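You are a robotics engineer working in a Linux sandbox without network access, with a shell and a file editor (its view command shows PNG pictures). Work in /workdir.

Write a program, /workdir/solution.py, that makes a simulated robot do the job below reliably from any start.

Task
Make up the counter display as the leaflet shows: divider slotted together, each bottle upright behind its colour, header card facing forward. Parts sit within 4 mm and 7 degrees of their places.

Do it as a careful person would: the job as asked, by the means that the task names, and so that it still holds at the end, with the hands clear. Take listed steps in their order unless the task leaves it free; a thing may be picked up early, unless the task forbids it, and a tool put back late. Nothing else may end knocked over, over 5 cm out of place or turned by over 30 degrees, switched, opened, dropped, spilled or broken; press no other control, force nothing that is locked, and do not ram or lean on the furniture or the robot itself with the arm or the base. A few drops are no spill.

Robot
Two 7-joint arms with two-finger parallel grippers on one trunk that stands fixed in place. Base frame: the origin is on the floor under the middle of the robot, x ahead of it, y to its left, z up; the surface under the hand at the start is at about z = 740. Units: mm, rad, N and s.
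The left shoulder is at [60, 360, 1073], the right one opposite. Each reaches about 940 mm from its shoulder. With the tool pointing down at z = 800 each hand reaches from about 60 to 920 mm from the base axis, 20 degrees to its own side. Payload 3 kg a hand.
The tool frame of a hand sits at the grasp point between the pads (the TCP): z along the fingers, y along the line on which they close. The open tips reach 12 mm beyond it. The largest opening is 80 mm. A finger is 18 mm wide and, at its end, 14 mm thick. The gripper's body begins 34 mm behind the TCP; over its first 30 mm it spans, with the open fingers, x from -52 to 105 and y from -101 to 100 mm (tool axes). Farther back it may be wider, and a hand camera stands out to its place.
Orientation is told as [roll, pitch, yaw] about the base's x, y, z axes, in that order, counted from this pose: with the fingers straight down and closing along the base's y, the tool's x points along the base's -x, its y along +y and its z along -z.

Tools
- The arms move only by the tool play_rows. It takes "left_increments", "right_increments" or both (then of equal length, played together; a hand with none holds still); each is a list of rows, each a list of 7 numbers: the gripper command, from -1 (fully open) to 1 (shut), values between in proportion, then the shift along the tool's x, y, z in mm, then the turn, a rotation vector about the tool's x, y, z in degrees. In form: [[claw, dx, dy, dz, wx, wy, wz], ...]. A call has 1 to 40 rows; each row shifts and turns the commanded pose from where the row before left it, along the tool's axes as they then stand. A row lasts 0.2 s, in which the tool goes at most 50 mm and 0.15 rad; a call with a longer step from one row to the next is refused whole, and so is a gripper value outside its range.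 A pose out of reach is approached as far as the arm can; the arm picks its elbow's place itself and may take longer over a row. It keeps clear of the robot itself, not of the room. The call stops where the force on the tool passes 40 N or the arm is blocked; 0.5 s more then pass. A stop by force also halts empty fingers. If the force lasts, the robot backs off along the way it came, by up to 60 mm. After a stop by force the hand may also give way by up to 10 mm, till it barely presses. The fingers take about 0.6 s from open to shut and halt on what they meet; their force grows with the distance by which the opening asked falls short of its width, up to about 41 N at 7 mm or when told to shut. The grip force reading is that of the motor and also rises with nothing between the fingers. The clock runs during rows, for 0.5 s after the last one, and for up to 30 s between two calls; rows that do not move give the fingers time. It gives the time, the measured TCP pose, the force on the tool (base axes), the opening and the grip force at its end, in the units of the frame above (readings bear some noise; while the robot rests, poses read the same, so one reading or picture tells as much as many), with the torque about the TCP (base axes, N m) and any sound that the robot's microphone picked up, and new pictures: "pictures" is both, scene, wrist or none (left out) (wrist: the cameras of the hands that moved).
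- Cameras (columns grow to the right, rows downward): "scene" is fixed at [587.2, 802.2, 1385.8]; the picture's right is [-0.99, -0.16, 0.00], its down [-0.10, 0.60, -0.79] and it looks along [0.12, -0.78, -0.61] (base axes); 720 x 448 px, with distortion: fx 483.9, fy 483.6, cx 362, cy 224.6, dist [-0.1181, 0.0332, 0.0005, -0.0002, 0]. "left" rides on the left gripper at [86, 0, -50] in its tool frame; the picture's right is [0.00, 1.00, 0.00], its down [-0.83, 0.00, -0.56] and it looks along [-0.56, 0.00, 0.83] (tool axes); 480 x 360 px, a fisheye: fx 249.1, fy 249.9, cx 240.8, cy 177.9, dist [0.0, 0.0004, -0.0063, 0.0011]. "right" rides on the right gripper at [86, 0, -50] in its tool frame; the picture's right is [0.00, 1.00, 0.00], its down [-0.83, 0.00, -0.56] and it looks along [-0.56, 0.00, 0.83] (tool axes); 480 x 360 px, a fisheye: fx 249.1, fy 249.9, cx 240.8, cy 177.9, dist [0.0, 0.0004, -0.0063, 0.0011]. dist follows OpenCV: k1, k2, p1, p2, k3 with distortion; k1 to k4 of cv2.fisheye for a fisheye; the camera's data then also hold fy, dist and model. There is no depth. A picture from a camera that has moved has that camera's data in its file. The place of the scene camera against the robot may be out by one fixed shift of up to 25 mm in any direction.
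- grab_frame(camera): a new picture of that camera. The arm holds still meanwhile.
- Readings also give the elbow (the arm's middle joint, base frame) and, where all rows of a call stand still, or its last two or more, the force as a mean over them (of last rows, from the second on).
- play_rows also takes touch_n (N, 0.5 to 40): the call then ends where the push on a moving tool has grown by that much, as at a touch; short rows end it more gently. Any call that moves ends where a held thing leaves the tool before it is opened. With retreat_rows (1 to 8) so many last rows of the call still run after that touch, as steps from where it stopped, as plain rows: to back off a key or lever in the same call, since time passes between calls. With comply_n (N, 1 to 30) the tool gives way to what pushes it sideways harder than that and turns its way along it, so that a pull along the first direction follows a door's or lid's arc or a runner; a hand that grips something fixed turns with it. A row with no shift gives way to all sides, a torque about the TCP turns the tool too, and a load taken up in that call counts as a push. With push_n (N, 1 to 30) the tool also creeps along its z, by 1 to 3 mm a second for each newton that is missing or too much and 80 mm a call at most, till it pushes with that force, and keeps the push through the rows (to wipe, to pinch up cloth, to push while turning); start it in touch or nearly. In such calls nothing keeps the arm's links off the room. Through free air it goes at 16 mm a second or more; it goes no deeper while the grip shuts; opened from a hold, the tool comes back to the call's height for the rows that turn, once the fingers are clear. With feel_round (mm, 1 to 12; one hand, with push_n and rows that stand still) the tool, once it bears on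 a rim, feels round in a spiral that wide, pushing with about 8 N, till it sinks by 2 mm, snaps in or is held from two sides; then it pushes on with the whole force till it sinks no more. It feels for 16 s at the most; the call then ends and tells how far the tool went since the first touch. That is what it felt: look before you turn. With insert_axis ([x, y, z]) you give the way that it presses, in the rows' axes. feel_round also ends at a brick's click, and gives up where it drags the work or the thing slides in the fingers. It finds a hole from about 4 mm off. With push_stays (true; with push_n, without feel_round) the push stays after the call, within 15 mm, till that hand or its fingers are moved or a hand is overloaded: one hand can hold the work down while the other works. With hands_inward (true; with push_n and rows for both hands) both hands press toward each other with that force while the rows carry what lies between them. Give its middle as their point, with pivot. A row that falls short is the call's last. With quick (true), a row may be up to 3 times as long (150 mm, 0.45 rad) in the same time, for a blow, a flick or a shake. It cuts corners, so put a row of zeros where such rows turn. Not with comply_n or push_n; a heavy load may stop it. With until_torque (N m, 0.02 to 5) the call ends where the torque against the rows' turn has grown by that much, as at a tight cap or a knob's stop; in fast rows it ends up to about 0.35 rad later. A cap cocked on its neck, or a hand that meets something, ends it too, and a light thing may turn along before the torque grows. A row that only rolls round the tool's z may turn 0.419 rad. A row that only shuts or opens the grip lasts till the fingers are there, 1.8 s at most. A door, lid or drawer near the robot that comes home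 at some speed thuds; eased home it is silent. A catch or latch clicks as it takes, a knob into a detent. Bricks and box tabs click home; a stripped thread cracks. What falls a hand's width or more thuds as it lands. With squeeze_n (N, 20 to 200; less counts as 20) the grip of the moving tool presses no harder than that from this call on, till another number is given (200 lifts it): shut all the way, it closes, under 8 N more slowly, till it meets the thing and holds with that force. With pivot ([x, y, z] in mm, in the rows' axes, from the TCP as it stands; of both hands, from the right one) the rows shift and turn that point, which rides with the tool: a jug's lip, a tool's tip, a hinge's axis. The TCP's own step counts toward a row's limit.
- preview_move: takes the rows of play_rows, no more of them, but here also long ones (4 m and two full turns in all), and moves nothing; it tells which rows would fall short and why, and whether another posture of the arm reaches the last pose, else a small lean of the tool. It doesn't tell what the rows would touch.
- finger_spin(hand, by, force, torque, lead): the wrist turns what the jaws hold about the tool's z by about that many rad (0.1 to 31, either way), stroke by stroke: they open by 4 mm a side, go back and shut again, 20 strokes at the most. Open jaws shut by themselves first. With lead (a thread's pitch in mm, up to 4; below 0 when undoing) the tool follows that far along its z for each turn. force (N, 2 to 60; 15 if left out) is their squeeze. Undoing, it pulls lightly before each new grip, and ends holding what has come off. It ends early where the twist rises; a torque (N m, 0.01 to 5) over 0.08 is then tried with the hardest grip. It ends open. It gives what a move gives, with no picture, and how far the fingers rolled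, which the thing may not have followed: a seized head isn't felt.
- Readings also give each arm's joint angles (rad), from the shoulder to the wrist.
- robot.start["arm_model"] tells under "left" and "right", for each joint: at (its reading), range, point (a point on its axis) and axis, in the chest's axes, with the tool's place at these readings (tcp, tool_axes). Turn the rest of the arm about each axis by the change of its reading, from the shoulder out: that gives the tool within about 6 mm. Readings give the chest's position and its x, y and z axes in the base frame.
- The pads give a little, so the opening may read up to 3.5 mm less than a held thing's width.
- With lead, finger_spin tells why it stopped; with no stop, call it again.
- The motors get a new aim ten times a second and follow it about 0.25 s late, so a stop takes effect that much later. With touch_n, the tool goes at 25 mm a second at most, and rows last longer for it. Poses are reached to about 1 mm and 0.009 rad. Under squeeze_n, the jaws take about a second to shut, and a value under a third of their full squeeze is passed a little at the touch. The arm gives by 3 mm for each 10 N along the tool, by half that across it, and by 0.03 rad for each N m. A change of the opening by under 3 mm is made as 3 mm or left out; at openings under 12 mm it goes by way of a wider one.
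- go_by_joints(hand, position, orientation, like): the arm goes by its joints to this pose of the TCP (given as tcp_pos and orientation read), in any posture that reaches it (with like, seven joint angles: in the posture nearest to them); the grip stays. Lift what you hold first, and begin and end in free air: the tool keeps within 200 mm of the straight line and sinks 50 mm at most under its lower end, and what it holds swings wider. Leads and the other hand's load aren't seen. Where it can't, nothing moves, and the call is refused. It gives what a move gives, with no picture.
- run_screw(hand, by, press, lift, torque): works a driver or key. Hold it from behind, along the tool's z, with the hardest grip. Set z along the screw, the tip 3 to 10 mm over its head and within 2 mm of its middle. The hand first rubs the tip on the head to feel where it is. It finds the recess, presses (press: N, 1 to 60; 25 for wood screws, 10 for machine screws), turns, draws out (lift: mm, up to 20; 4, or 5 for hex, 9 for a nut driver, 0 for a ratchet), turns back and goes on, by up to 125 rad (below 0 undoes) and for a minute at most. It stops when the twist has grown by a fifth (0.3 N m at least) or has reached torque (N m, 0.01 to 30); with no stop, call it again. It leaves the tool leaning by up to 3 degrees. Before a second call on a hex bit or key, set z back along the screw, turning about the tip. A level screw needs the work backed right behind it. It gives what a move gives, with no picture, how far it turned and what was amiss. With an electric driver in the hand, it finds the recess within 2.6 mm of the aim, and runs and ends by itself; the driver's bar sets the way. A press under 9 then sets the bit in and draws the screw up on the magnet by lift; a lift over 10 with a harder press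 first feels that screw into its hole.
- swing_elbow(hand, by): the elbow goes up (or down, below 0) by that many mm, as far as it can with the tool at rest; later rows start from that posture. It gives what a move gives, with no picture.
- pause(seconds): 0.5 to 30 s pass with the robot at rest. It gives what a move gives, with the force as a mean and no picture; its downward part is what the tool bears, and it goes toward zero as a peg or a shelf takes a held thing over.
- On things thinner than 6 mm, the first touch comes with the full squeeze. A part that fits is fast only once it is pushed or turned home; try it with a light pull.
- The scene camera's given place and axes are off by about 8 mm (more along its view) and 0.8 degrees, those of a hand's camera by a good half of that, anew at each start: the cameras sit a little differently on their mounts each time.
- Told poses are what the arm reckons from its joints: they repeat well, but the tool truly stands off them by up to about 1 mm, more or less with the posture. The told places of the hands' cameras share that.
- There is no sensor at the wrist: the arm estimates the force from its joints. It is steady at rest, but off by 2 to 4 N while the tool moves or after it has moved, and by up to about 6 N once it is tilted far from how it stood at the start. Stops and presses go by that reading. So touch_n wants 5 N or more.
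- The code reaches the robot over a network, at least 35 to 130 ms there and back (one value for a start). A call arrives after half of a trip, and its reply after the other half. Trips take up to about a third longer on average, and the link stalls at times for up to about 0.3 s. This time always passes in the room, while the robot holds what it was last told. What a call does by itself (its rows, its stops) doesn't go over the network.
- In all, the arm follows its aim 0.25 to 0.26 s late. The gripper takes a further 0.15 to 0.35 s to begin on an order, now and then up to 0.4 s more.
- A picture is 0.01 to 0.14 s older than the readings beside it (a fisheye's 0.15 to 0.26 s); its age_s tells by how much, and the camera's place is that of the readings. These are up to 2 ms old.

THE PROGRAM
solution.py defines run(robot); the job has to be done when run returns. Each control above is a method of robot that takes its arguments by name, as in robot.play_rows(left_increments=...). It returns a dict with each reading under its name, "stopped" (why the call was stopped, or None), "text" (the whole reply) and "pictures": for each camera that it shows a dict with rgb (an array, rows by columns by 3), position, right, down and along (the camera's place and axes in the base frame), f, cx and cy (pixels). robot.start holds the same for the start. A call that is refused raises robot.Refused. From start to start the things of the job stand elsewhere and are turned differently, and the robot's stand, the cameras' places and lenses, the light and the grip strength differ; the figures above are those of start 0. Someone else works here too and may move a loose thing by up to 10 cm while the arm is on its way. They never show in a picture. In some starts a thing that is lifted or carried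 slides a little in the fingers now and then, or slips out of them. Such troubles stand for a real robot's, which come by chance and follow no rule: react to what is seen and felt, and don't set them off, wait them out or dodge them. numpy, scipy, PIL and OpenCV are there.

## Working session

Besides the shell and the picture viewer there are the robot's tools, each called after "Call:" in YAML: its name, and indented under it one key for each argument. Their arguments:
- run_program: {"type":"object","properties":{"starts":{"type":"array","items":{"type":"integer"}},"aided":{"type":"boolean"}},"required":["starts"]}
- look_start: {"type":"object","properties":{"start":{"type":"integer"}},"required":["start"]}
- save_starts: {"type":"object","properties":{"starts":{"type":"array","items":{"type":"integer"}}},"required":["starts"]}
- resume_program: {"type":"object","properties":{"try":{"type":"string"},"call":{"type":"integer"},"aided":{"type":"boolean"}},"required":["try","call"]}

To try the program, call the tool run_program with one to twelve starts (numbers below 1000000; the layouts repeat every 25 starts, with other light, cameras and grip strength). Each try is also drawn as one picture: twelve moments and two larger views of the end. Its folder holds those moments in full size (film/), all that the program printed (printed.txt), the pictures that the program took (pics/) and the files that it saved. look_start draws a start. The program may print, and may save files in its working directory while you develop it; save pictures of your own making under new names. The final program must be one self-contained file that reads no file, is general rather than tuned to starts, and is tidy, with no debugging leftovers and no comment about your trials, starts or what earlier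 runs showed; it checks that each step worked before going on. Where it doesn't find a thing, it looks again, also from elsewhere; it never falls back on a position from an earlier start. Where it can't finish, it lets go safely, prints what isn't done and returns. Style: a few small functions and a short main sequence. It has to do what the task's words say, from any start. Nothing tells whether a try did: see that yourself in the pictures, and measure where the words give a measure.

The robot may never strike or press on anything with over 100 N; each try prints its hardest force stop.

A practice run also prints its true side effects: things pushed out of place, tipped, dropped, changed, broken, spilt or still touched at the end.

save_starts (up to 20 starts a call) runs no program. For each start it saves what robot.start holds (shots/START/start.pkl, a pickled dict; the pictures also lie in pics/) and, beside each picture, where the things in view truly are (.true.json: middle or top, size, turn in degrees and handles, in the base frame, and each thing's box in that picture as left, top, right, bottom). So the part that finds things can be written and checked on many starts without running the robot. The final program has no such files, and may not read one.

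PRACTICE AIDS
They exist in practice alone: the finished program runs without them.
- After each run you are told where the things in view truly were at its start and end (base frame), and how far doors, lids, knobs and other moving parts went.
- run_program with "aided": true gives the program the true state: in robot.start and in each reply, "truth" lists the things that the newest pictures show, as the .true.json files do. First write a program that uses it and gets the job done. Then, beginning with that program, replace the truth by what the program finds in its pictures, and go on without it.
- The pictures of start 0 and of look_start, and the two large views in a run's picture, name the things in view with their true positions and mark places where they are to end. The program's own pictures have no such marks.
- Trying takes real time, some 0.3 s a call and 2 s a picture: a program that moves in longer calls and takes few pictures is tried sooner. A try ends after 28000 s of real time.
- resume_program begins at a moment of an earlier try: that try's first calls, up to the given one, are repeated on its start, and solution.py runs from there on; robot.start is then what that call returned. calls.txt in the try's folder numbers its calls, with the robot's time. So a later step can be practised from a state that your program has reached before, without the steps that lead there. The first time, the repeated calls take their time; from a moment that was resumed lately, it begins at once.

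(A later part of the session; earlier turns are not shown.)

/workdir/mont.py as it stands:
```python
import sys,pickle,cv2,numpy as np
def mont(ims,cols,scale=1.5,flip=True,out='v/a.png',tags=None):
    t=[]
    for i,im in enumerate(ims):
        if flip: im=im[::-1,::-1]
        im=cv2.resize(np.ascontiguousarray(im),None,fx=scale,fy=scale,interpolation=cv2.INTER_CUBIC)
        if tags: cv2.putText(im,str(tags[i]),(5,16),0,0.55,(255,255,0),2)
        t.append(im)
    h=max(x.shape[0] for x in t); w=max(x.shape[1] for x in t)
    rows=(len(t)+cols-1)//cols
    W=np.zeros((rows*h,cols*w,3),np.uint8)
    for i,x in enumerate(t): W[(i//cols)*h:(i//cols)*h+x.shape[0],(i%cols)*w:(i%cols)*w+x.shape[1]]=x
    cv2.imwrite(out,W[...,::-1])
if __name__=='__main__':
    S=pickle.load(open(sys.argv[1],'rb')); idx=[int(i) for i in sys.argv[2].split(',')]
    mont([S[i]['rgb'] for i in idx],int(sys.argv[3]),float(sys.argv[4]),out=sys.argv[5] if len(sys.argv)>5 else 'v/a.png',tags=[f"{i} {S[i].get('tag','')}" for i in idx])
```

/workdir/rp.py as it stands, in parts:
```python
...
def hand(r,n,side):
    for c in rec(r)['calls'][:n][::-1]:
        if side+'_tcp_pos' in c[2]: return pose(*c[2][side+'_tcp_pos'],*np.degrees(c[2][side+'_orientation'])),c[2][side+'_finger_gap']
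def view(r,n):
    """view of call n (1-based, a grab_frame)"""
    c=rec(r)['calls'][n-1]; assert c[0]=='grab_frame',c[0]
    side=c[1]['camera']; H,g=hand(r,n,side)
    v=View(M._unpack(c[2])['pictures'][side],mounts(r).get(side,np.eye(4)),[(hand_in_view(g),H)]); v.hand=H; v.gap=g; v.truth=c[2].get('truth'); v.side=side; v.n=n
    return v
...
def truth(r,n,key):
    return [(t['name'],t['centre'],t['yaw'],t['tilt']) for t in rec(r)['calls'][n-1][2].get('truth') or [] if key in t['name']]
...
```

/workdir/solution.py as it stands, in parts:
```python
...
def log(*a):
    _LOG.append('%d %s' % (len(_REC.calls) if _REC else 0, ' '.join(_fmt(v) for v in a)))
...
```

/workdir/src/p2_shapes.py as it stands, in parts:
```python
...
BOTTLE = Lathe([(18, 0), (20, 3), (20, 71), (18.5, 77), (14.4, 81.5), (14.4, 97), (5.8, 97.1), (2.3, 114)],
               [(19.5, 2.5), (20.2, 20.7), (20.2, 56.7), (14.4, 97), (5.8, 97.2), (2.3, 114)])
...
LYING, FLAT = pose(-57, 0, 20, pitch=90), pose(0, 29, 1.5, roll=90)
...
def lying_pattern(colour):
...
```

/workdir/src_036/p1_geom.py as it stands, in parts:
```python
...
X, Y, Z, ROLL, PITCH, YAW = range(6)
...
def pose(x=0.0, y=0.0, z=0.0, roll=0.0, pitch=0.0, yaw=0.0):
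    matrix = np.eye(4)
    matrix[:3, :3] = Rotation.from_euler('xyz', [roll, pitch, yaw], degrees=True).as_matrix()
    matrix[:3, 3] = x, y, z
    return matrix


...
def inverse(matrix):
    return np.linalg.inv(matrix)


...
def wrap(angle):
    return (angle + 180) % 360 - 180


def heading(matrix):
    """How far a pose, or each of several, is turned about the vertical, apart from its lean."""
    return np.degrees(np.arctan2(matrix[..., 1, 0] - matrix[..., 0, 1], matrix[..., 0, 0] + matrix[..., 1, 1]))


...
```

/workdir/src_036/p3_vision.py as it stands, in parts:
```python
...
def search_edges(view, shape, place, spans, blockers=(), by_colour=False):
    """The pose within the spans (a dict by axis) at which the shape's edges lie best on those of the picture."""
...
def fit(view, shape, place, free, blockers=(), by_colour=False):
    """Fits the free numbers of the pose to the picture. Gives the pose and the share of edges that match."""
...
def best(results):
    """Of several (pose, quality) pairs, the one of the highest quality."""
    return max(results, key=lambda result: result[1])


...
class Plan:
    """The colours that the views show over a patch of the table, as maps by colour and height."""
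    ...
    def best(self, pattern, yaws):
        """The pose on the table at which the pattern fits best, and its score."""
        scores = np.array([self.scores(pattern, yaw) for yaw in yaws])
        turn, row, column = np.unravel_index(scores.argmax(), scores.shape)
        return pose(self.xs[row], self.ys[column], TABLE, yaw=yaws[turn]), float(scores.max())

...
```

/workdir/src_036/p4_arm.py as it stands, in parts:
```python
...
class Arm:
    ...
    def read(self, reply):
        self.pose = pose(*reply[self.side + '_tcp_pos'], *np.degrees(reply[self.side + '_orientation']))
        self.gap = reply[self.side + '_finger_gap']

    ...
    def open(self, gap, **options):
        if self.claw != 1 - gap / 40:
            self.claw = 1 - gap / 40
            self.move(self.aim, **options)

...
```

```bash
cd /workdir; cat src/p7*.py
```

```text
# ---------------------------------------------------------------- handling

def close_on(arm, hand, thickness):
    """Comes down along the fingers onto this pose and grips something that thick."""
    start, gap = arm.aim, 40 * (1 - arm.claw)
    arm.go(hand @ pose(z=(inverse(hand) @ start)[2, 3]), step=15)
    if arm.move(hand, step=10, touch_n=8):
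        arm.open(0)
        if max(thickness - 4, 1) < arm.gap < thickness + 1.5:
            return
        arm.open(gap)
    arm.go(start, step=15)
    raise Setback('a grip missed')


def let_go(arm, gap, clearance):
    arm.open(gap)
    arm.load = None
    arm.go(arm.aim @ pose(z=clearance), step=12)


def touch_down(arm, scene, near, keep_from=()):
    """Lowers the load onto the free spot nearest to one place and well away from others. Gives its pose there."""
    place = free_place(arm, scene, near, keep_from)
    log('set down', numbers(arm.holding(place)))  #D
    reach(arm, scene, pose(z=40 if arm.load in CARDS.values() else 14) @ arm.holding(place))
    arm.move(pose(z=-6) @ arm.holding(place), step=4, touch_n=5)
    return place


def set_down(arm, scene, near, keep_from=()):
    place = touch_down(arm, scene, near, keep_from)
    let_go(arm, arm.gap + 21, 45)
    return place


# ---------------------------------------------------------------- the box and the stand

def grip_holder(arm, scene, holder, grip, thickness):
    """Grips what is at this pose in the frame of the box or the stand, after a last look from just above it."""
    arm.open(thickness + 19)
    confirm(arm, scene, holder, holder.place @ grip @ pose(z=35))
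    close_on(arm, holder.place @ grip, thickness)


def slide(arm, scene, holder, goal, grip, thickness):
    """Slides the box or the stand over the table."""
    confirm(arm, scene, holder, over(arm, holder.place, 945, heading(grip)))
    grip_holder(arm, scene, holder, grip, thickness)
    arm.move(*(between(holder.place, goal)[1:] @ grip), step=14)
    place = arm.pose @ inverse(grip)
    holder.place, holder.shifted = pose(*place[:2, 3], TABLE, yaw=heading(place)), True
    let_go(arm, thickness + 19, 35)
    confirm(arm, scene, holder, over(arm, holder.place, 945, heading(grip)))


def place_box(left, right, scene):
    """Slides the box to where both arms can work in it, after taking bottles out of its way."""
    stand = scene.stand
    on_stand = [(STAND, pose()), (HEADER, HEADER_ASIDE), *((CARDS[name], local) for name, local in stand.parts.items())]
    stand_things = [(shape, base @ local) for shape, local in on_stand for base in (stand.place, plan_stand(stand, left))]
    for cleared in range(4):
        remaining, place, drag = plan_box(scene, left, right, np.r_[cloud(scene.loose() + stand_things), scene.fixtures])
        if remaining < 6 or cleared == 3 or right.load:
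            break
        bottle = min(scene.bottles, key=lambda each: apart(each.place, place))
        move_bottle(right, scene, bottle, bottle.place, keep_from=[place])
    if drag:
        slide(drag[0], scene, scene.box, place, drag[1], 3)
    scene.box.settled = scene.box.place


def keep_box_in_reach(left, right, scene):
    if apart(scene.box.place, scene.box.settled) > 15:
        place_box(left, right, scene)


def pull_stand(arm, scene):
    """Draws the stand toward the arm, if the header is out of reach."""
    goal = plan_stand(scene.stand, arm)
    if apart(goal, scene.stand.place) > 10:
        slide(arm, scene, scene.stand, goal, pose(0, SLOTS[0], 48), 3)


def stand_back(arm, scene):
    """Slides the empty stand back to where it stood."""
    if scene.stand.shifted and not scene.stand.parts and apart(scene.stand.place, scene.stand.home) > 25:
        slide(arm, scene, scene.stand, scene.stand.home, pose(0, SLOTS[0], 26), 19)


# ---------------------------------------------------------------- the cards

def take_card(arm, scene, name):
    stand, shape = scene.stand, CARDS[name]
    if not find_card(arm, scene, stand, name, pose(-20 if shape is HEADER else 10, -15), 45, {X: 8, ROLL: 3}):
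        del stand.parts[name]
        raise Setback(f'the {name} is not in its slot')
    grip_holder(arm, scene, stand, stand.parts[name] @ GRIPS[shape], 3)
    x, _, z, _, pitch, _ = numbers(inverse(arm.pose) @ stand.place @ stand.parts[name])
    arm.load, arm.in_hand = shape, pose(x, 0, z, pitch=pitch)


def header_aside(arm, scene):
    """Slides the header along its slot, out of the way of the hand that takes the strips."""
    stand = scene.stand
    if 'header' not in stand.parts:
        raise Unfinished('the header is not in its slot')
    take_card(arm, scene, 'header')
    lifted, aside = pose(0, SLOTS[4], 15), HEADER_ASIDE @ pose(z=1, roll=-1)
    way = lifted @ pose(stand.parts['header'][0, 3]), lifted @ pose(-80), aside
    arm.move(*(arm.holding(stand.place @ local) for local in way), step=8)
    released, expected = arm.pose @ arm.in_hand, stand.place
    let_go(arm, 22, 35)
    stand.parts['header'] = HEADER_ASIDE @ pose(roll=-2)
    search(arm, scene, stand)
    if apart(stand.place, expected) > 5:
        stand.parts['header'], stand.shifted = inverse(stand.place) @ released, True
        raise Setback('the stand moved along with the header')


def pinch_flat(arm, scene, strip):
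    """Takes a strip that lies flat by its long edges, with a light grip."""
    shape = CARDS[strip.name]
    turns = [pose(yaw=turn) for turn in (0, 180)]
    grips = np.array([turn @ pose(x, 0, 12) for turn in turns for x in ((-21, -28) if shape is SHORT else (22, -22))])
    troubles = trouble(arm, strip.place @ grips, scene.obstacles(), 60)
    log('pinch', troubles)  #D
    if troubles.min() > 12:
        raise Unfinished(f'the {strip.name} was dropped where the hand has no room')
    grip = grips[troubles.argmin()]
    arm.open(76)
    confirm(arm, scene, strip, strip.place @ grip @ pose(z=70))
    arm.go(strip.place @ grip @ pose(z=8), step=15)
    arm.move(strip.place @ grip @ pose(z=-5), step=1, touch_n=5)
    arm.go(arm.aim @ pose(z=0.5))
    arm.open(0, squeeze_n=20)
    if not 54 < arm.gap < 60:
        let_go(arm, 76, 60)
        raise Setback('a grip missed')
    arm.load, arm.in_hand = shape, inverse(grip) @ FLAT @ pose(yaw=heading(grip))


def turn_upright(arm, scene):
    """Has the other hand take the flat strip by its end and turn it upright, and takes it back from above."""
    helper, shape = arm.other, arm.load
    end = pose(shape.half_length - 4, 0, 12, pitch=90) @ pose(yaw=180)
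    meeting = pose(520, 60 * arm.outward, 1010, yaw=-90 * arm.outward)
    reach(arm, scene, meeting)
    hand, in_hand = arm.pose @ arm.in_hand @ end, inverse(GRIPS[shape] @ pose(z=12))
    helper.open(24)
    helper.go(hand @ pose(z=200), hand @ pose(z=45))
    try:
        close_on(helper, hand, 3)
        helper.load, helper.in_hand = shape, inverse(end)
        let_go(arm, 80, 130)
        helper.go(helper.holding(meeting @ in_hand), step=20)
        arm.open(22, squeeze_n=200)
        close_on(arm, meeting, 3)
        arm.load, arm.in_hand = shape, in_hand
    finally:
        let_go(helper, 24, 45)
        helper.go(helper.aim @ pose(z=180))
        helper.park()


def is_held_deep(arm, view):
    """Whether the held strip's top edge, which passes close by the camera, shows at full width against the dark pads."""
    pixels = view.project(apply(arm.pose, grid([-10], np.arange(-13, 13.1, 0.2), [-9, -5, -1]))).reshape(-1, 3, 2)
    red = uniform_filter1d(sample(view.smooth, pixels)[..., 0] * (sample(view.warmth, pixels) > 0.2), 3, axis=0)
    darkest, brightest = (extreme(red, 25, axis=0, mode='constant') for extreme in (minimum_filter1d, maximum_filter1d))
    pads = np.percentile(sample(view.smooth, pixels)[..., 0], 20, axis=0)
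    return (darkest > np.maximum(1.5 * pads, 0.85 * brightest)).any()


def finds_corner(arm, view):
    """Measures the held card by its lower corner against the table. Tells whether that is about where it should be."""
    along, across = np.arange(-9, 9, 0.1), np.arange(-5, 5.1, 0.1)
    points = apply(arm.pose @ arm.in_hand, grid(along - arm.load.half_length, across, [0]))
    warmth = sample(view.warmth, view.project(points).reshape(len(along), -1, 2))
    ridge = warmth.max(1)
    rise = ridge[20:] - ridge[:-20]
    if ridge[0] > -0.1 or rise.max() < 0.35:
        log('no corner', ridge[0], rise.max())  #D
        return False
    inside = warmth[rise.argmax() + 20]
    x, y = along[rise.argmax() + 10], across[inside > (inside.max() + ridge[0]) / 2].mean()
    log('corner', x, y, rise.max(), ridge[0])  #D
    arm.in_hand = arm.in_hand @ pose(x, y)
    return True


def seen_from_side(arm, scene, eye):
    """How the held card sits between the fingers, as the other hand's camera shows it from this pose."""
    helper, shape = arm.other, arm.load
    helper.swing(eye)
    view = helper.look()
    helper.park()
    view.blockers += [(hand_in_view(arm.gap), arm.pose), *scene.things()]
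    guesses = (search_edges(view, shape, arm.pose @ pose(pitch=pitch) @ inverse(GRIPS[shape]), {X: 24, Z: 24, PITCH: 4})
               for pitch in np.arange(-12, 91, 6) * -np.sign(GRIPS[shape][0, 3]))
    place, quality = best(fit(view, shape, guess, (X, Z, PITCH)) for guess in guesses)
    usual = fit(view, shape, search_edges(view, shape, arm.pose @ arm.in_hand, {X: 8, Z: 4, PITCH: 2}), (X, Z, PITCH))
    log('from side', numbers(inverse(arm.pose) @ place @ GRIPS[shape])[[0, 2, 4]], quality, 'near', numbers(inverse(arm.pose) @ usual[0] @ GRIPS[shape])[[0, 2, 4]], usual[1])  #D
    return inverse(arm.pose) @ (usual[0] if usual[1] > quality - 0.08 or quality < 0.4 else place)


def roll_level(arm, place):
    """Sets a card that has slid on its lowest corner and rolls it level about that, so that it turns between the fingers.

    Tells whether it then stands at this pose on the table.
    """
    tilt, gripped = np.degrees(np.arctan2(arm.in_hand[0, 2], arm.in_hand[2, 2])), inverse(arm.in_hand)[:3, 3]
    corner = pose(np.sign(tilt) * arm.load.half_length)
    tilted = (place @ corner @ pose(angle / 4, pitch=angle) @ inverse(corner) for angle in np.linspace(tilt, 0, 9))
    way = [pose(*apply(card, gripped), yaw=heading(place)) for card in tilted]
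    arm.go(at_height(way[0], arm.aim[2, 3]), pose(z=12) @ way[0], step=25)
    arm.move(*way, step=5, touch_n=16)
    return apart(arm.pose, way[-1]) < 5 and not arm.move(pose(z=-9) @ way[-1], step=2, touch_n=9)


def grip_afresh(arm, scene):
    """Looks at the held card from the side. If it has slid, stands it between barely open fingers and grips it anew.

    Tells whether that was needed.
    """
    (place, eye), grip = open_spot(arm, scene), GRIPS[arm.load]
    for count in range(8):
        reach(arm, scene, at_height(place @ grip, TABLE + 240))
        arm.in_hand = seen_from_side(arm, scene, eye)
        x, _, z, _, pitch, _ = numbers(arm.in_hand @ grip)
        if abs(x) < 7 and abs(z) < 4 and abs(pitch) < 2.5:
            arm.in_hand = pose(x) @ inverse(grip)
            return count > 0
        if roll_level(arm, place):
            arm.open(8)
            arm.go(place @ grip, step=4)
            arm.open(0)
            arm.in_hand = inverse(arm.pose) @ place
    raise Unfinished("a card doesn't stay straight between the fingers")


# Where a card is held, counted from its place, for the camera to have a good view of it and of the box.
CARD_LOOKOUTS = {LONG: pose(-55, 0, 196), SHORT: pose(-55, 0, 126), HEADER: pose(0, 35, 125)}


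def way_in(shape, slot):
    """A card's way into the box as (x, y, z, pitch) of its leading lower corner, counted from where that ends.

    That corner dips in first and finds its wall. A short strip straddles the long one beside the notch, and stands it
    upright at the x given as slot before it slides into the notch. The header finds the box's raised back.
    """
    if shape is LONG:
        return [(-5, 0, 54, 4), (-5, 0, 39, 4), (5.5, 0, 39, 4), (5.5, 0, 39, 0), (4.5, 0, 33, 0), (4, 0, 3, 0)]
    if shape is SHORT:
        end = 2.5 + np.clip(slot, -1, 1)
        return [(slot, 9, 61, 4), (slot, 9, 50, 4), (-2.5, 9, 48, 4), (-2.5, 9, 43, 4), (3.5, 9, 43, 4), (3.5, 9, 43, 0),
                (end, 9, 34, 0), (end, 0, 34, 0), (end, 0, 3, 0)]
    return [(-4.5, -2.5, 64, 2), (-4.5, -2.5, 49, 2), (-4.5, 3.5, 49, 2), (-4.5, 3, 42, 2), (3.5, 2.5, 42, 2),
            (3, 2.5, 42, 0), (1.5, 1, 35, 0), (1, 0.5, 3, 0)]


def find_notch(arm, scene, view, local):
    """How far the long strip's notch lies from where it is expected, as x and y of the short strip at this pose in the box."""
    expected, blockers = scene.box.place @ PLACES['long strip'], scene.things(but='long strip') + arm.carried()
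    place, quality = fit(view, LONG, search_edges(view, LONG, expected, {Y: 3}, blockers), ON_TABLE, blockers)
    log('long', numbers(inverse(expected) @ place), quality)  #D
    if quality < 0.4:
        raise Setback("the long strip doesn't stand")
    return (inverse(scene.box.place @ local) @ place @ inverse(PLACES['long strip']) @ local)[:2, 3].clip(-1.5, 1.5)


def lower_card(arm, place, slot):
    """Lowers the held card into the box, with a halt at each bend of its way. Tells whether it came down to the floor."""
    end = np.sign(GRIPS[arm.load][0, 3])
    corner = pose(end * arm.load.half_length)
    way = [arm.holding(place @ corner @ pose(end * x, y, z, pitch=end * pitch) @ inverse(corner))
           for x, y, z, pitch in way_in(arm.load, slot)]
    arm.go(at_height(way[0], arm.aim[2, 3]), step=15)
    if (arm.move(pose(z=10) @ way[0], step=15, touch_n=7)
            and arm.move(*np.repeat(way, 3, 0)[2:-2], step=5, touch_n=11 if arm.load is HEADER else 7)):
        arm.move(pose(z=-9) @ way[-1], step=1.5, touch_n=5)
    log('seated', numbers(inverse(place) @ arm.pose @ arm.in_hand))  #D
    return (inverse(place) @ arm.pose @ arm.in_hand)[2, 3] < 9


def across_strip(arm):
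    """How the brightness changes across the long strip's top between the fingers, in steps of 0.1 mm."""
    view, offsets = arm.look(), np.arange(-80, 81) / 10
    pixels = view.project(apply(arm.pose @ arm.in_hand, grid(np.arange(-24, 40, 2), offsets, [58])))
    return np.gradient(sample(view.smooth, pixels.reshape(-1, len(offsets), 2)).mean((0, 2)))


def stand_free(arm):
    """Lets the long strip come to rest between barely open fingers, until it is seen to stay upright."""
    upright = across_strip(arm)
    for _ in range(4):
        arm.open(0)
        arm.open(4)
        arm.robot.pause(seconds=2)
        arm.open(8)
        shifts = [np.correlate(across_strip(arm), upright, 'same').argmax() - len(upright) // 2 for _ in range(3)]
        log('tilt', shifts)  #D
        if np.abs(shifts).max() < 12 and np.ptp(shifts) < 6:
            return


def easiest(arm, scene, shape, places):
    """Of these poses in the box, the one at which the hand has the most reach and room."""
    obstacles = np.r_[cloud(scene.stand.things() + scene.loose()), scene.fixtures]
    troubles = trouble(arm, scene.box.place @ entries(shape, places), obstacles, 120).max(1)
    return places[(troubles + np.arange(len(places)) / 100).argmin()]


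def insert_card(arm, scene, name):
    """Lowers the held card into its place. If it has slid or is blocked, it is gripped afresh for another try."""
    box, shape, is_wary = scene.box, CARDS[name], True
    local = easiest(arm, scene, shape, card_places(name))
    for aside in (0, 0, 0, 1, -1, 0, 1, -1):
        view = confirm(arm, scene, box, arm.within_reach(arm.holding(box.place @ local @ CARD_LOOKOUTS[shape])))
        has_corner = shape is not LONG and finds_corner(arm, view)
        looks_right = has_corner if shape is HEADER else is_held_deep(arm, view)
        log('looks right', looks_right)  #D
        if looks_right or not is_wary:
            slot, notch = find_notch(arm, scene, view, local) if shape is SHORT else (0, aside * (shape is HEADER))
            box.parts[name] = local
            if lower_card(arm, box.place @ local @ pose(aside, notch), slot):
                if shape is LONG:
                    stand_free(arm)
                return let_go(arm, 16, 35)
            del box.parts[name]
            arm.rise(arm.aim[2, 3] + 65, step=4)
        is_wary = grip_afresh(arm, scene) or looks_right
    raise Unfinished(f"the {name} doesn't go in")


def put_card(arm, scene, name):
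    """Takes a card from the stand, or from where it has fallen, lowers it into the box and checks that it is there."""
    box = scene.box
    if not box.parts:
        keep_box_in_reach(arm, arm.other, scene)
    if name in scene.stand.parts:
        take_card(arm, scene, name)
        del scene.stand.parts[name]
    elif not arm.load and name not in box.parts:
        pinch_flat(arm, scene, find_fallen(arm, scene, name))
    if arm.load and arm.in_hand[2, 2] < 0.5:
        turn_upright(arm, scene)
    if arm.load:
        insert_card(arm, scene, name)
    turn = 45 if arm.twist(box.place @ box.parts[name]) < 0 else -45
    spot = inverse(box.parts[name]) @ pose(yaw=heading(box.parts[name]))
    if not find_card(arm, scene, box, name, spot, turn, {X: 3, Y: 4, YAW: 2}):
        del box.parts[name]
        raise Setback(f"the {name} isn't in its place")


# ---------------------------------------------------------------- the bottles

def grip_bottle(arm, scene, bottle):
    """Grips a loose bottle, after a last look from just above it."""
    arm.get_ready(48)
    find_bottle(arm, scene, bottle, over(arm, facing(arm, bottle.middle()), 930, 30 * (len(scene.misses) % 2)))
    hand, drawback = bottle_grip(arm, bottle.place, scene.obstacles(but=bottle))
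    log('bottle grip', numbers(hand), drawback)  #D
    if drawback > 16:
        raise Unfinished(f'a {bottle.colour} bottle is out of reach or leaves the hand no room')
    expected = bottle.place
    thickness = 28.8 if (inverse(expected) @ hand)[2, 3] > 80 else 40
    arm.open(thickness + 19.2)
    find_bottle(arm, scene, bottle, hand @ pose(z=45))
    if apart(bottle.place, expected) > 8:
        raise Setback('a bottle is not where it was')
    close_on(arm, bottle.place @ inverse(expected) @ hand, thickness)
    if is_upright(expected):
        expected = pose(*expected[:3, 3], yaw=heading(hand))
    arm.load, arm.in_hand = BOTTLE, inverse(hand) @ expected
    scene.bottles.remove(bottle)
    scene.handled.add(bottle.colour)


def move_bottle(arm, scene, bottle, near, keep_from):
    grip_bottle(arm, scene, bottle)
    bottle.place = set_down(arm, scene, near, keep_from)
    scene.bottles.append(bottle)


def stand_up(arm, scene, bottle):
    """Stands up a bottle that lies, after moving the neighbours that leave the hand no room."""
    for other in sorted(scene.bottles, key=lambda each: apart(each.middle(), bottle.middle()))[1:5]:
        if bottle_grip(arm, bottle.place, scene.obstacles(but=bottle))[1] < 3:
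            break
        if is_upright(other.place) and apart(other.middle(), bottle.middle()) < 170:
            move_bottle(arm, scene, other, other.place, keep_from=[bottle.middle(), scene.box.place])
    for _ in range(2):
        if not is_upright(bottle.place):
            move_bottle(arm, scene, bottle, bottle.middle(), keep_from=[scene.box.place])


def nearest_bottle(scene, colour):
    """The distance from the box of the nearest loose bottle of this colour, and that bottle."""
    return min(((apart(each.place, scene.box.place), each) for each in scene.bottles if each.colour == colour),
               key=lambda pair: pair[0], default=(np.inf, None))


def take_bottle(arm, scene, colour):
    """Takes a loose bottle of this colour so that it hangs straight below the hand. Any that have fallen are stood up."""
    if any(scene.missing(each) for each in COLOURS):
        find_bottles(arm, scene)
    for bottle in [each for each in scene.bottles if not is_upright(each.place)]:
        stand_up(arm, scene, bottle)
    _, bottle = nearest_bottle(scene, colour)
    if bottle is None:
        raise Setback(f'no {colour} bottle is in sight')
    grip_bottle(arm, scene, bottle)
    if not is_upright(arm.in_hand):
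        bottle.place = set_down(arm, scene, bottle.place, keep_from=[scene.box.place])
        scene.bottles.append(bottle)
        grip_bottle(arm, scene, bottle)


def hangs_straight(arm, view):
    """Measures how the held bottle sits between the fingers. Tells whether it still hangs straight."""
    held = arm.pose @ arm.in_hand
    guesses = (search_edges(view, BOTTLE, arm.pose @ pose(pitch=pitch) @ arm.in_hand, {X: 5, Y: 3, Z: 10})
               for pitch in range(-16, 17, 4))
    place, q = best(fit(view, BOTTLE, guess, (X, Y, Z, ROLL, PITCH)) for guess in guesses)
    log('bottle free', numbers(inverse(held) @ place), q)  #D
    is_straight = abs(numbers(inverse(held) @ place)[PITCH]) < 7
    if is_straight:
        place, q = fit(view, BOTTLE, search_edges(view, BOTTLE, held, {X: 3, Y: 2}), (X, Y))
    log('bottle_in_hand', numbers(inverse(arm.pose) @ place), q)  #D
    arm.in_hand = inverse(arm.pose) @ place
    return is_straight


def insert_bottle(arm, scene, cell):
    """Lowers the held bottle into its cell. If it has slid or is blocked, it is stood on the table to be gripped afresh."""
    box = scene.box
    local = easiest(arm, scene, BOTTLE, cell_places(*cell))
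    views = (confirm(arm, scene, box, arm.holding(box.place @ local @ pose(z=z))) for z in (130, 70))
    arm.rise(TABLE + GRIPS[BOTTLE][2, 3] + 15)
    if hangs_straight(arm, arm.look()) and all(hangs_straight(arm, view) for view in views):
        place, box.parts[cell] = box.place @ local, local
        if arm.move(*(arm.holding(place @ pose(z=z)) for z in (63, 4)), step=5, touch_n=7):
            arm.move(arm.holding(place @ pose(z=-5)), step=2, touch_n=5)
        log('seated', numbers(inverse(place) @ arm.pose @ arm.in_hand))  #D
        if (inverse(place) @ arm.pose @ arm.in_hand)[2, 3] < 12:
            return let_go(arm, 40, 45)
        del box.parts[cell]
        arm.rise(TABLE + 235, step=10)
    scene.bottles.append(Bottle(scene.labels[cell[1]], set_down(arm, scene, arm.pose, keep_from=[box.place])))
    raise Setback("a bottle doesn't go in")


def put_bottle(arm, scene, cell):
    """Stands a bottle of the colour that the label asks for in this cell, and checks that it is there."""
    box = scene.box
    if len(box.parts) < len(CARDS):
        keep_box_in_reach(arm.other, arm, scene)
    if cell not in box.parts:
        if not arm.load:
            take_bottle(arm, scene, scene.labels[cell[1]])
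        insert_bottle(arm, scene, cell)
    if not is_filled(arm, scene, cell):
        del box.parts[cell]
        raise Setback("a bottle isn't in its cell")


def fill_row(arm, scene, row):
    """Fills a row, each time with the bottle that has the shortest way."""
    find_bottles(arm, scene)
    while cells := [(row, column) for column in range(len(COLUMNS)) if (row, column) not in scene.box.parts]:
        persist(put_bottle, arm, scene, min(cells, key=lambda cell: nearest_bottle(scene, scene.labels[cell[1]])[0]))


def bottles_back(arm, scene):
    """Puts back a bottle that isn't needed, if it had to be moved."""
    for bottle in list(scene.bottles):
        home = scene.homes.get(bottle.colour, bottle.place)
        if bottle.colour in scene.handled and apart(bottle.place, home) > 25:
            move_bottle(arm, scene, bottle, home, keep_from=[])


# ---------------------------------------------------------------- the job

def persist(step, *arguments):
    """Does a step, anew after each setback."""
    for _ in range(6):
        try:
            return step(*arguments)
        except Setback as setback:
            reason = setback
            log('SETBACK', setback)  #D
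    raise Unfinished(reason)


def make_up_display(left, right, scene):
    persist(survey, left, right, scene)
    persist(place_box, left, right, scene)
    persist(pull_stand, left, scene)
    scene.labels = persist(read_labels, (left, right), scene)
    log(scene.labels)  #D
    persist(header_aside, left, scene)
    for name in ('long strip', 'short strip 1', 'short strip 2', 'short strip 3'):
        persist(put_card, left, scene, name)
    for row in range(len(ROWS)):
        fill_row(right, scene, row)
    persist(put_card, left, scene, 'header')


def clear_away(arm, scene):
    if arm.load:
        set_down(arm, scene, arm.pose, keep_from=[scene.box.place])
    arm.park()


def attempt(robot, step, *arguments):
    """Does a step, and says what kept it from its end."""
    try:
        step(*arguments)
    except (Unfinished, Setback, robot.Refused) as reason:
        print(f'Stopped: {reason}.')
        log('STOPPED', reason)  #D


def report(scene):
    cards = [f'the {name}' for name in CARDS if name not in scene.box.parts]
    bottles = len(ROWS) * len(COLUMNS) - sum(part not in CARDS for part in scene.box.parts)
    left_out = cards + [f'{bottles} of the bottles'] * (bottles > 0)
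    print(f'Not in the display: {", ".join(left_out)}.' if left_out else 'The display is made up.')


def run(robot):
    left, right, scene = Arm(robot, 'left'), Arm(robot, 'right'), Scene()
    left.other, right.other = right, left
    attempt(robot, make_up_display, left, right, scene)
    for arm in sorted((left, right), key=lambda arm: arm.load is None):
        attempt(robot, clear_away, arm, scene)
    attempt(robot, persist, stand_back, left, scene)
    attempt(robot, persist, bottles_back, right, scene)
    for arm in (left, right):
        attempt(robot, arm.park)
    report(scene)
```

```bash
cd /workdir; cat harness.txt; echo ------; cat xd.txt; echo -----; cat x2.txt | tail -8; echo ----; cat xs.txt; echo ---; cat x1.txt; echo ---; cat state.py; echo; echo ---; cat ed.py; echo ---; cat lg; echo ---; cat rp.py
```

```text
# ======== dev harness
import pickle as _pickle, traceback as _tb, time as _time
np.set_printoptions(suppress=True, linewidth=250, precision=2)
_LOG = []
_REC = None
def _fmt(a):
    if isinstance(a, (float, np.floating)): return '%.2f' % a
    if isinstance(a, np.ndarray): return '[' + ' '.join('%.1f' % v if abs(v) >= 1 or a.ndim == 1 and len(a) in (2, 3, 6) else '%.2f' % v for v in a.ravel()) + ']'
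    if isinstance(a, (list, tuple)): return '(' + ' '.join(_fmt(v) for v in a) + ')'
    return str(a)
def log(*a):
    _LOG.append('%d %s' % (len(_REC.calls) if _REC else 0, ' '.join(_fmt(v) for v in a)))
def snap(arm):
    arm.robot.grab_frame(camera=arm.side)
    log('snap')
def _pack(reply):
    r = dict(reply); r.pop('text', None) if not r.get('stopped') else None
    r['pictures'] = {k: {**p, 'rgb': cv2.imencode('.png', p['rgb'], [cv2.IMWRITE_PNG_COMPRESSION, 1])[1].tobytes()} for k, p in (r.get('pictures') or {}).items()}
    return r
def _unpack(r):
    r = dict(r)
    r['pictures'] = {k: {**p, 'rgb': cv2.imdecode(np.frombuffer(p['rgb'], np.uint8), 1)} for k, p in r['pictures'].items()}
    return r
class _End(BaseException):
    pass
class _Recorder:
    def __init__(self, robot, old=None, upto=0):
        self.robot, self.old, self.upto, self.calls = robot, old, upto, []
        self.Refused = robot.Refused if robot else type('Refused', (Exception,), {})
        self.start = _unpack(old['start']) if old else robot.start
    def __getattr__(self, name):
        def call(**kw):
            n = len(self.calls)
            if n < self.upto:
                c = self.old['calls'][n]
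                assert c[0] == name, (n, c[0], name)
                self.calls.append(c)
                reply = _unpack(c[2])
            else:
                if self.robot is None: raise _End()
                reply = getattr(self.robot, name)(**kw)
                self.calls.append((name, kw, _pack(reply)))
            if 'ound' in reply.get('text', '') and 'sound' in reply.get('text', '').lower(): log('SOUND', [l for l in reply['text'].split('\n') if 'sound' in l.lower()])
            return reply
        return call
_run = run
def run(robot):
    global _REC
    old = _pickle.load(open(_REPLAY[0], 'rb')) if _REPLAY else None
    _REC = _Recorder(robot, old, _REPLAY[1] if _REPLAY else 0)
    t0 = _time.process_time()
    try:
        _run(_REC)
    except Exception:
        log(_tb.format_exc()); print(_tb.format_exc()[-60:])
    finally:
        log('cpu', _time.process_time() - t0)
        open('log.txt', 'w').write('\n'.join(_LOG) + '\n')
        _pickle.dump({'start': _pack(_REC.start), 'calls': _REC.calls}, open('rec.pkl', 'wb'))
------
# forced drops (practice only)
import random as _random
_ARMS = {}; _DROP = {'left': None, 'right': None}; _DONE = set(); _WANT = lambda key: True; _KEY = [None]
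_ArmInit = Arm.__init__
def _init(self, robot, side):
    _ArmInit(self, robot, side); _ARMS[side] = self
    _random.seed(int(abs(robot.start['left_tcp_pos'][0]) * 10 + robot.start['pictures']['left']['rgb'].sum() % 9973) + _SEED)
Arm.__init__ = _init
_SEED = 0
def _keyed(f):
    def g(arm, scene, key):
        _KEY[0] = key
        try: return f(arm, scene, key)
        finally: _KEY[0] = None; _DROP[arm.side] = None
    return g
put_card, put_bottle = _keyed(put_card), _keyed(put_bottle)
_getattr = _Recorder.__getattr__
def _dropping(self, name):
    call = _getattr(self, name)
    if name != 'play_rows': return call
    def play(**kw):
        side = 'left' if 'left_increments' in kw else 'right'; arm = _ARMS.get(side); rows = kw[side + '_increments']
        if arm and arm.load and arm.claw == 1 and _KEY[0] is not None and _KEY[0] not in _DONE:
            _DONE.add(_KEY[0])
            if _WANT(_KEY[0]): _DROP[side] = _random.uniform(1, 5.5) - 0.5
        if _DROP[side] is None or not arm.load or arm.claw != 1: return call(**kw)
        k = int(_DROP[side] / 0.2)
        if k >= len(rows):
            _DROP[side] -= len(rows) * 0.2 + 0.5
            return call(**kw)
        _DROP[side] = None; k = max(k, 0); wide = 1 - (arm.gap + 14) / 40
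        rows = rows[:k] + [[wide, *row[1:]] for row in rows[k:k + 3]] + [[wide] + [0] * 6] * 2
        call(**{**kw, side + '_increments': rows[:40]})
        reply = call(**{side + '_increments': [[wide, 0, 0, -40, 0, 0, 0]] * 2 + [[1] + [0] * 6]})
        log('FORCED', _KEY[0], reply[side + '_tcp_pos'])
        return {**reply, 'stopped': 'the held thing left the tool (forced)'}
    return play
_Recorder.__getattr__ = _dropping
-----
        rows = rows[:k] + [[wide, *row[1:]] for row in rows[k:k + 3]] + [[wide] + [0] * 6] * 2
        call(**{**kw, side + '_increments': rows[:40]})
        reply = call(**{side + '_increments': [[wide, 0, 0, -40, 0, 0, 0]] * 2 + [[1] + [0] * 6]})
        log('FORCED', _KEY[0], reply[side + '_tcp_pos'])
        return {**reply, 'stopped': 'the held thing left the tool (forced)'}
    return play
_Recorder.__getattr__ = _dropping
_WANT = lambda key: key not in CARDS and _random.random() < 0.45
----
def _restore(robot, f):
    d = _pickle.load(open('/workdir/' + f, 'rb'))
    robot.start = {**d['start'], 'pictures': {}}
    left, right, scene = Arm(robot, 'left'), Arm(robot, 'right'), Scene()
    left.other, right.other = right, left
    for a, s in zip((left, right), d['arms']): a.__dict__.update(s); a.load = eval(s['load'])
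    for h, s in zip((scene.box, scene.stand), d['holders']): h.__dict__.update(s)
    scene.__dict__.update(d['scene']); scene.bottles = [Bottle(*b) for b in d['bottles']]
    return left, right, scene
def _finish(robot, left, right, scene, main):
    attempt(robot, main)
    for arm in sorted((left, right), key=lambda arm: arm.load is None):
        attempt(robot, clear_away, arm, scene)
    attempt(robot, persist, stand_back, left, scene)
    attempt(robot, persist, bottles_back, right, scene)
    for arm in (left, right):
        attempt(robot, arm.park)
    report(scene)
def _rest(left, right, scene):
    for name in ('long strip', 'short strip 1', 'short strip 2', 'short strip 3'):
        if name not in scene.box.parts: persist(put_card, left, scene, name)
    for row in range(len(ROWS)):
        if any((row, c) not in scene.box.parts for c in range(4)): fill_row(right, scene, row)
    persist(put_card, left, scene, 'header')
---
def _restore(robot, f):
    d = _pickle.load(open('/workdir/' + f, 'rb'))
    robot.start = {**d['start'], 'pictures': {}}
    left, right, scene = Arm(robot, 'left'), Arm(robot, 'right'), Scene()
    left.other, right.other = right, left
    for a, s in zip((left, right), d['arms']): a.__dict__.update(s); a.load = eval(s['load'])
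    for h, s in zip((scene.box, scene.stand), d['holders']): h.__dict__.update(s)
    scene.__dict__.update(d['scene']); scene.bottles = [Bottle(*b) for b in d['bottles']]
    return left, right, scene
def _finish(robot, left, right, scene, main):
    attempt(robot, main)
    for arm in sorted((left, right), key=lambda arm: arm.load is None):
        attempt(robot, clear_away, arm, scene)
    attempt(robot, persist, stand_back, left, scene)
    attempt(robot, persist, bottles_back, right, scene)
    for arm in (left, right):
        attempt(robot, arm.park)
    report(scene)
def _rest(left, right, scene):
    for name in ('long strip', 'short strip 1', 'short strip 2', 'short strip 3'):
        if name not in scene.box.parts: persist(put_card, left, scene, name)
    for row in range(len(ROWS)):
        if any((row, c) not in scene.box.parts for c in range(4)): fill_row(right, scene, row)
    persist(put_card, left, scene, 'header')
def _run(robot):
    big = robot.start['clock'] and robot.start['left_finger_gap'] > 2.5
    f, name = ('st_031_start21_227.pkl', 'short strip 2') if big else ('st_031_start9_211.pkl', 'long strip')
    left, right, scene = _restore(robot, f)
    _finish(robot, left, right, scene, lambda: persist(put_card, left, scene, name))
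def stand_back(arm, scene): pass
---
"""python state.py run n -> st_<run>_<n>.pkl : the program's state after n calls, as plain data"""
from rp import *
r,n=sys.argv[1],int(sys.argv[2])
m=module(open(rundir(r)+'/solution.py').read()); old=rec(r); got={}
f=m.make_up_display
def g(l,rr,sc): got['s']=l,rr,sc; f(l,rr,sc)
m.make_up_display=g; m._REC=m._Recorder(None,old,n)
m.attempt=lambda robot,step,*a:step(*a)
try: m._run(m._REC)
except m._End: pass
l,rr,o=got['s']; names={m.SHORT:'SHORT',m.LONG:'LONG',m.HEADER:'HEADER',m.BOTTLE:'BOTTLE',None:'None'}
d=dict(arms=[dict(mount=a.mount,claw=a.claw,load=names[a.load],in_hand=a.in_hand,aim=a.aim,pose=a.pose,gap=a.gap) for a in (l,rr)],
 holders=[{k:getattr(h,k) for k in('place','home','settled','parts','shifted')} for h in(o.box,o.stand)],
 bottles=[(b.colour,b.place) for b in o.bottles],scene={k:getattr(o,k) for k in('labels','spots','fixtures','homes','handled','misses')},
 start={k:v for k,v in old['start'].items() if k!='pictures'})
pickle.dump(d,open(f'st_{r}_{n}.pkl','wb')); print(list(o.box.parts),[b.colour for b in o.bottles])

---
def sub(f,a,b,cnt=1):
    f='/workdir/src/'+f; s=open(f).read(); assert a in s,(f,a); open(f,'w').write(s.replace(a,b,cnt))
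def cut(f,a,b,new):
    f='/workdir/src/'+f; s=open(f).read(); i=s.index(a); j=s.index(b,i) if b else len(s); open(f,'w').write(s[:i]+new+s[j:])
P1,P2,P3,P4,P5,P6,P7='p1_geom.py p2_shapes.py p3_vision.py p4_arm.py p5_plan.py p6_find.py p7_job.py'.split()
---
#!/bin/bash
# lg run from to [all]
f=$(ls -d /workdir/runs/$1* | head -1)/log.txt
awk -v a=${2:-0} -v b=${3:-9999} '$1+0>=a && $1+0<=b' $f | if [ -n "$4" ]; then cat; else grep -v -e '^[0-9]*   [lr] .* $' -e 'snap$' -e 'changed by as much'; fi | sed -e 's/stopped in row \([0-9]*\) ([a-z ]*): the force on the tool changed.*/TOUCH \1/' | cut -c1-${W:-170}
---
"""offline replay helpers"""
import sys,glob,pickle,types,numpy as np,cv2
from mont import mont
def module(src=None):
    src=src or ''.join(open(f).read() for f in sorted(glob.glob('/workdir/'+__import__('os').environ.get('SRC','src')+'/p*.py')))+open('/workdir/harness.txt').read()+'_REPLAY=None\n'
    m=types.ModuleType('sol'); exec(compile(src,'sol','exec'),m.__dict__); return m
M=module()
globals().update({k:v for k,v in M.__dict__.items() if not k.startswith('__')})
def rundir(r): return sorted(glob.glob(f'/workdir/runs/{r}*'))[0]
_c={}
def rec(r):
    if r not in _c: _c.clear(); _c[r]=pickle.load(open(rundir(r)+'/rec.pkl','rb'))
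    return _c[r]
def mounts(r):
    out=[]
    for l in open(rundir(r)+'/log.txt'):
        if ' mount [' in l: out.append(pose(*map(float,l.split('[')[1].split(']')[0].split())))
    return dict(zip(('right','left'),out))
def hand(r,n,side):
    for c in rec(r)['calls'][:n][::-1]:
        if side+'_tcp_pos' in c[2]: return pose(*c[2][side+'_tcp_pos'],*np.degrees(c[2][side+'_orientation'])),c[2][side+'_finger_gap']
def view(r,n):
    """view of call n (1-based, a grab_frame)"""
    c=rec(r)['calls'][n-1]; assert c[0]=='grab_frame',c[0]
    side=c[1]['camera']; H,g=hand(r,n,side)
    v=View(M._unpack(c[2])['pictures'][side],mounts(r).get(side,np.eye(4)),[(hand_in_view(g),H)]); v.hand=H; v.gap=g; v.truth=c[2].get('truth'); v.side=side; v.n=n
    return v
def frames(r,a=0,b=9999): return [i+1 for i,c in enumerate(rec(r)['calls']) if c[0]=='grab_frame' and a<=i+1<=b]
def overlay(v,items,scale=3,crop=True,blockers=(),pad=15,draw=True):
    im=cv2.resize(v.rgb.astype(np.uint8),None,fx=scale,fy=scale,interpolation=cv2.INTER_CUBIC); al=[]
    for k,(sh,pl) in enumerate(items):
        p,_=v.outline(sh,pl,blockers)
        if not len(p): continue
        uv=(v.project(apply(pl,p))+0.5)*scale-0.5; al.append(uv)
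        if draw:
          for u in uv: cv2.circle(im,(int(u[0]*16),int(u[1]*16)),16,[(255,0,0),(0,255,255),(255,0,255)][k%3],-1,cv2.LINE_AA,4)
    if crop and al:
        al=np.concatenate(al); a=np.maximum(al.min(0)-pad*scale,0).astype(int); b=(al.max(0)+pad*scale).astype(int); im=im[a[1]:b[1],a[0]:b[0]]
    return im
def show(r,ns,cols=3,scale=1,crop=None):
    ims=[view(r,n).rgb.astype(np.uint8) for n in ns]
    if crop: ims=[im[crop[1]:crop[3],crop[0]:crop[2]] for im in ims]
    mont(ims,cols,scale,True,'/workdir/v/a.png',ns)
def truth(r,n,key):
    return [(t['name'],t['centre'],t['yaw'],t['tilt']) for t in rec(r)['calls'][n-1][2].get('truth') or [] if key in t['name']]
if __name__=='__main__':
    a=sys.argv; ns=[int(x) for x in a[2].split(',')] if '-' not in a[2] else frames(a[1],*map(int,a[2].split('-')))
    show(a[1],ns,int(a[3]) if len(a)>3 else 3,float(a[4]) if len(a)>4 else 1,list(map(int,a[5].split(','))) if len(a)>5 else None)
def state(r,n):
    """(left,right,scene) of the run's own program after n calls, recast into the current code's classes"""
    src=open(rundir(r)+'/solution.py').read(); m=module(src); old=rec(r); got={}
    f=m.make_up_display
    def g(l,rr,sc): got['s']=l,rr,sc; f(l,rr,sc)
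    m.make_up_display=g; m._REC=m._Recorder(None,old,n)
    try: m._run(m._REC)
    except m._End: pass
    l,rr,o=got['s']; sc=Scene()
    for a,b in((sc.box,o.box),(sc.stand,o.stand)): a.place,a.home,a.settled,a.parts=b.place,b.home,b.settled,b.parts
    sc.bottles=[Bottle(b.colour,b.place) for b in o.bottles]; sc.labels,sc.spots,sc.fixtures=o.labels,o.spots,o.fixtures
    return sc
```

```bash
cd /workdir; cp -r src src_040; cat t37.py; ls runs | tail -30 | tr '\n' ' '; df -h /workdir | tail -1; nproc
```

```text
from rp import *
import time
# close looks at lying bottles
for d in sorted(glob.glob('runs/040*')+glob.glob('runs/02[3-5]*')):
    r=d.split('/')[1]; L=open(d+'/log.txt').read().split('\n'); done=set()
    for l in L:
        if '   bottle ' not in l: continue
        n=int(l.split()[0]); col=l.split()[2]
        if n in done: continue
        done.add(n)
        try: T=[t for t in truth(r,n,col+' display') if t[3]>60 and t[1][2]<770 and t[1][2]>700]
        except Exception: continue
        if not T: continue
        v=view(r,n); t=T[0]
        if not 920<v.hand[2,3]<940 or np.hypot(*(v.hand[:2,3]-t[1][:2]))>90: continue
        x,y=v.hand[:2,3]; t0=time.time()
        p,s=Plan([v],(x-130,y-130),(x+130,y+130),2).best(lying_pattern(col),np.arange(0,360,4))
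        pl=p@LYING
        f,q=fit(v,BOTTLE,search_edges(v,BOTTLE,pl,{Y:3,Z:4,ROLL:3}),(Y,Z,ROLL))
        m=(f@pose(z=57))[:2,3]; yaw=np.degrees(np.arctan2(f[1,2],f[0,2]))
        rot=inverse(p)[:2,:2]
        print(r,n,col,'score %.2f'%s,'plan err',np.round(rot@(p[:2,3]-t[1][:2]),1),'yaw %.0f'%heading(p),'fit err',np.round(rot@(m-t[1][:2]),1),'yaw %.0f q %.2f'%(yaw,q),'true yaw',t[2],'%.1fs'%(time.time()-t0))
032_start3 033_start3 034_start10 034_start21 034_start3 034_start9 035_start21 036_start9 037_start25 037_start26 037_start27 037_start28 037_start32 037_start33 037_start34 037_start35 037_start37 037_start45 037_start46 037_start49 038_start28 039_start28 040_start28 040_start29 040_start30 040_start31 040_start36 040_start38 040_start39 040_start40 /dev/vda        252G  6.8G   75G   9% /
2
```

```bash
cd /workdir; cat > t39.py <<'E'
from rp import *
import time
for d in sorted(glob.glob('runs/040*')+glob.glob('runs/02[3-5]*')):
    r=d.split('/')[1]; L=open(d+'/log.txt').read().split('\n'); done=set()
    for l in L:
        if '   bottle ' not in l: continue
        n=int(l.split()[0]); col=l.split()[2]
        if n in done: continue
        done.add(n)
        try: T=[t for t in truth(r,n,col+' display') if t[3]>60 and t[1][2]<770 and t[1][2]>700]
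        except Exception: continue
        if not T: continue
        v=view(r,n); t=T[0]
        if not 920<v.hand[2,3]<940 or np.hypot(*(v.hand[:2,3]-t[1][:2]))>90: continue
        x,y=v.hand[:2,3]; t0=time.time()
        p,s=Plan([v],(x-130,y-130),(x+130,y+130),2).best(lying_pattern(col),np.arange(0,360,4))
        rot=inverse(p)[:2,:2]; out=[]
        for sh,spans in ((0,{Y:4,Z:10,ROLL:4}),(4,{Y:4,Z:8,ROLL:4}),(4,{Y:4,Z:5,ROLL:3})):
            pl=p@pose(sh)@LYING
            f,q=fit(v,BOTTLE,search_edges(v,BOTTLE,pl,spans),(Y,Z,ROLL))
            m=(f@pose(z=57))[:2,3]; yaw=np.degrees(np.arctan2(f[1,2],f[0,2]))
            out.append('%s y%.0f q%.2f'%(np.round(rot@(m-t[1][:2]),1),wrap(yaw-heading(p)),q))
        print(r[:3]+r[9:],n,col[:2],'%.2f'%s,np.round(rot@(p[:2,3]-t[1][:2]),0),' | '.join(out))
E
python t39.py
```

```text
02512 339 wh 1.47 [-0.  2.] [-0.3  1.1] y-0 q0.66 | [-0.3  1.1] y-0 q0.65 | [-0.3  1.1] y-0 q0.65
04030 384 wh 1.45 [-6. -1.] [-1.6 -1. ] y2 q0.71 | [-1.7 -1.1] y2 q0.67 | [-1.7 -1.1] y2 q0.67
04030 403 wh 1.41 [-7.  1.] [ 2.2 -0.5] y-1 q0.53 | [ 2.2 -0.5] y-1 q0.53 | [ 2.2 -0.5] y-1 q0.53
04030 612 or 1.39 [-3.  1.] [1.4 1.1] y2 q0.61 | [1.5 1.2] y2 q0.60 | [1.5 1.2] y2 q0.60
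04030 643 or 1.34 [-2.  1.] [1.4 1.2] y2 q0.67 | [1.5 1.2] y3 q0.68 | [1.5 1.2] y3 q0.68
04030 656 or 1.36 [-2.  2.] [1.2 0.9] y2 q0.73 | [1.2 1. ] y2 q0.72 | [1.2 1. ] y2 q0.72
04030 669 or 1.40 [-2.  1.] [1.3 1.1] y2 q0.67 | [1.3 1.1] y2 q0.68 | [1.3 1.1] y2 q0.68
04030 683 or 1.34 [-2.  2.] [1. 1.] y2 q0.66 | [1.3 1.2] y2 q0.72 | [1.3 1.2] y2 q0.72
04031 439 bl 0.80 [6. 2.] [-1.9  1.3] y-4 q0.49 | [16.1  2.5] y-1 q0.39 | [6.9 2.5] y-2 q0.36
04031 598 wh 1.32 [-9. -2.] [-0.1 -1.6] y5 q0.46 | [-0.2 -1.4] y6 q0.52 | [-0.3 -1.6] y5 q0.51
04031 617 wh 1.40 [-9. -0.] [ 0.5 -0.2] y1 q0.64 | [ 0.5 -0.2] y0 q0.64 | [ 0.5 -0.2] y0 q0.64
04031 889 or 1.41 [-6.  0.] [-1.4 -0. ] y-0 q0.82 | [-1.4 -0. ] y-0 q0.81 | [-1.4 -0. ] y-0 q0.81
04031 907 or 1.36 [-8. -3.] [ 0.9 -0.8] y-3 q0.69 | [ 0.9 -0.8] y-3 q0.69 | [ 0.9 -0.8] y-3 q0.69
04036 322 wh 1.36 [-7. -0.] [0.3 1.2] y0 q0.52 | [0.3 1.2] y0 q0.51 | [0.3 1.2] y0 q0.51
04036 347 wh 1.33 [-4. -0.] [-1.6  0.1] y-2 q0.30 | [ 0.8 -0.4] y-3 q0.33 | [ 0.8 -0.4] y-3 q0.33
04036 372 wh 1.34 [-6.  0.] [0.2 1.5] y0 q0.45 | [-0.1  1.7] y0 q0.40 | [-0.1  1.7] y0 q0.40
04036 402 wh 1.36 [-5. -0.] [-0.7  0.5] y-4 q0.34 | [0.1 0.4] y-4 q0.44 | [ 0.2 -0.4] y-3 q0.43
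04036 427 wh 1.32 [-6. -1.] [-0.2  1.4] y0 q0.43 | [0.1 1.3] y0 q0.46 | [0.1 1.3] y0 q0.46
04038 370 wh 1.19 [5. 1.] [ 0.3 -0.8] y1 q0.59 | [12.2  0.1] y2 q0.43 | [12.2  0.1] y2 q0.43
04038 389 wh 1.41 [-9. -0.] [0.4 1.7] y-3 q0.47 | [0.2 1.1] y-3 q0.50 | [0.  0.9] y-3 q0.53
04038 485 pi 1.45 [1. 1.] [-0.9 -0.5] y-4 q0.69 | [-0.8 -0.7] y-3 q0.69 | [-0.8 -0.9] y-3 q0.66
04038 515 pi 1.42 [-3.  0.] [-0.5 -0.8] y1 q0.67 | [-0.4 -0.6] y1 q0.72 | [-0.4 -0.6] y1 q0.72
04038 530 pi 1.40 [-2. -1.] [-0.2 -0.5] y-4 q0.62 | [-0.3 -0.6] y-4 q0.64 | [-0.3 -0.6] y-4 q0.64
04038 560 pi 1.44 [-1.  1.] [-0.2 -0.2] y-0 q0.67 | [-0.3 -0.2] y-0 q0.66 | [-0.3 -0.2] y-0 q0.66
```

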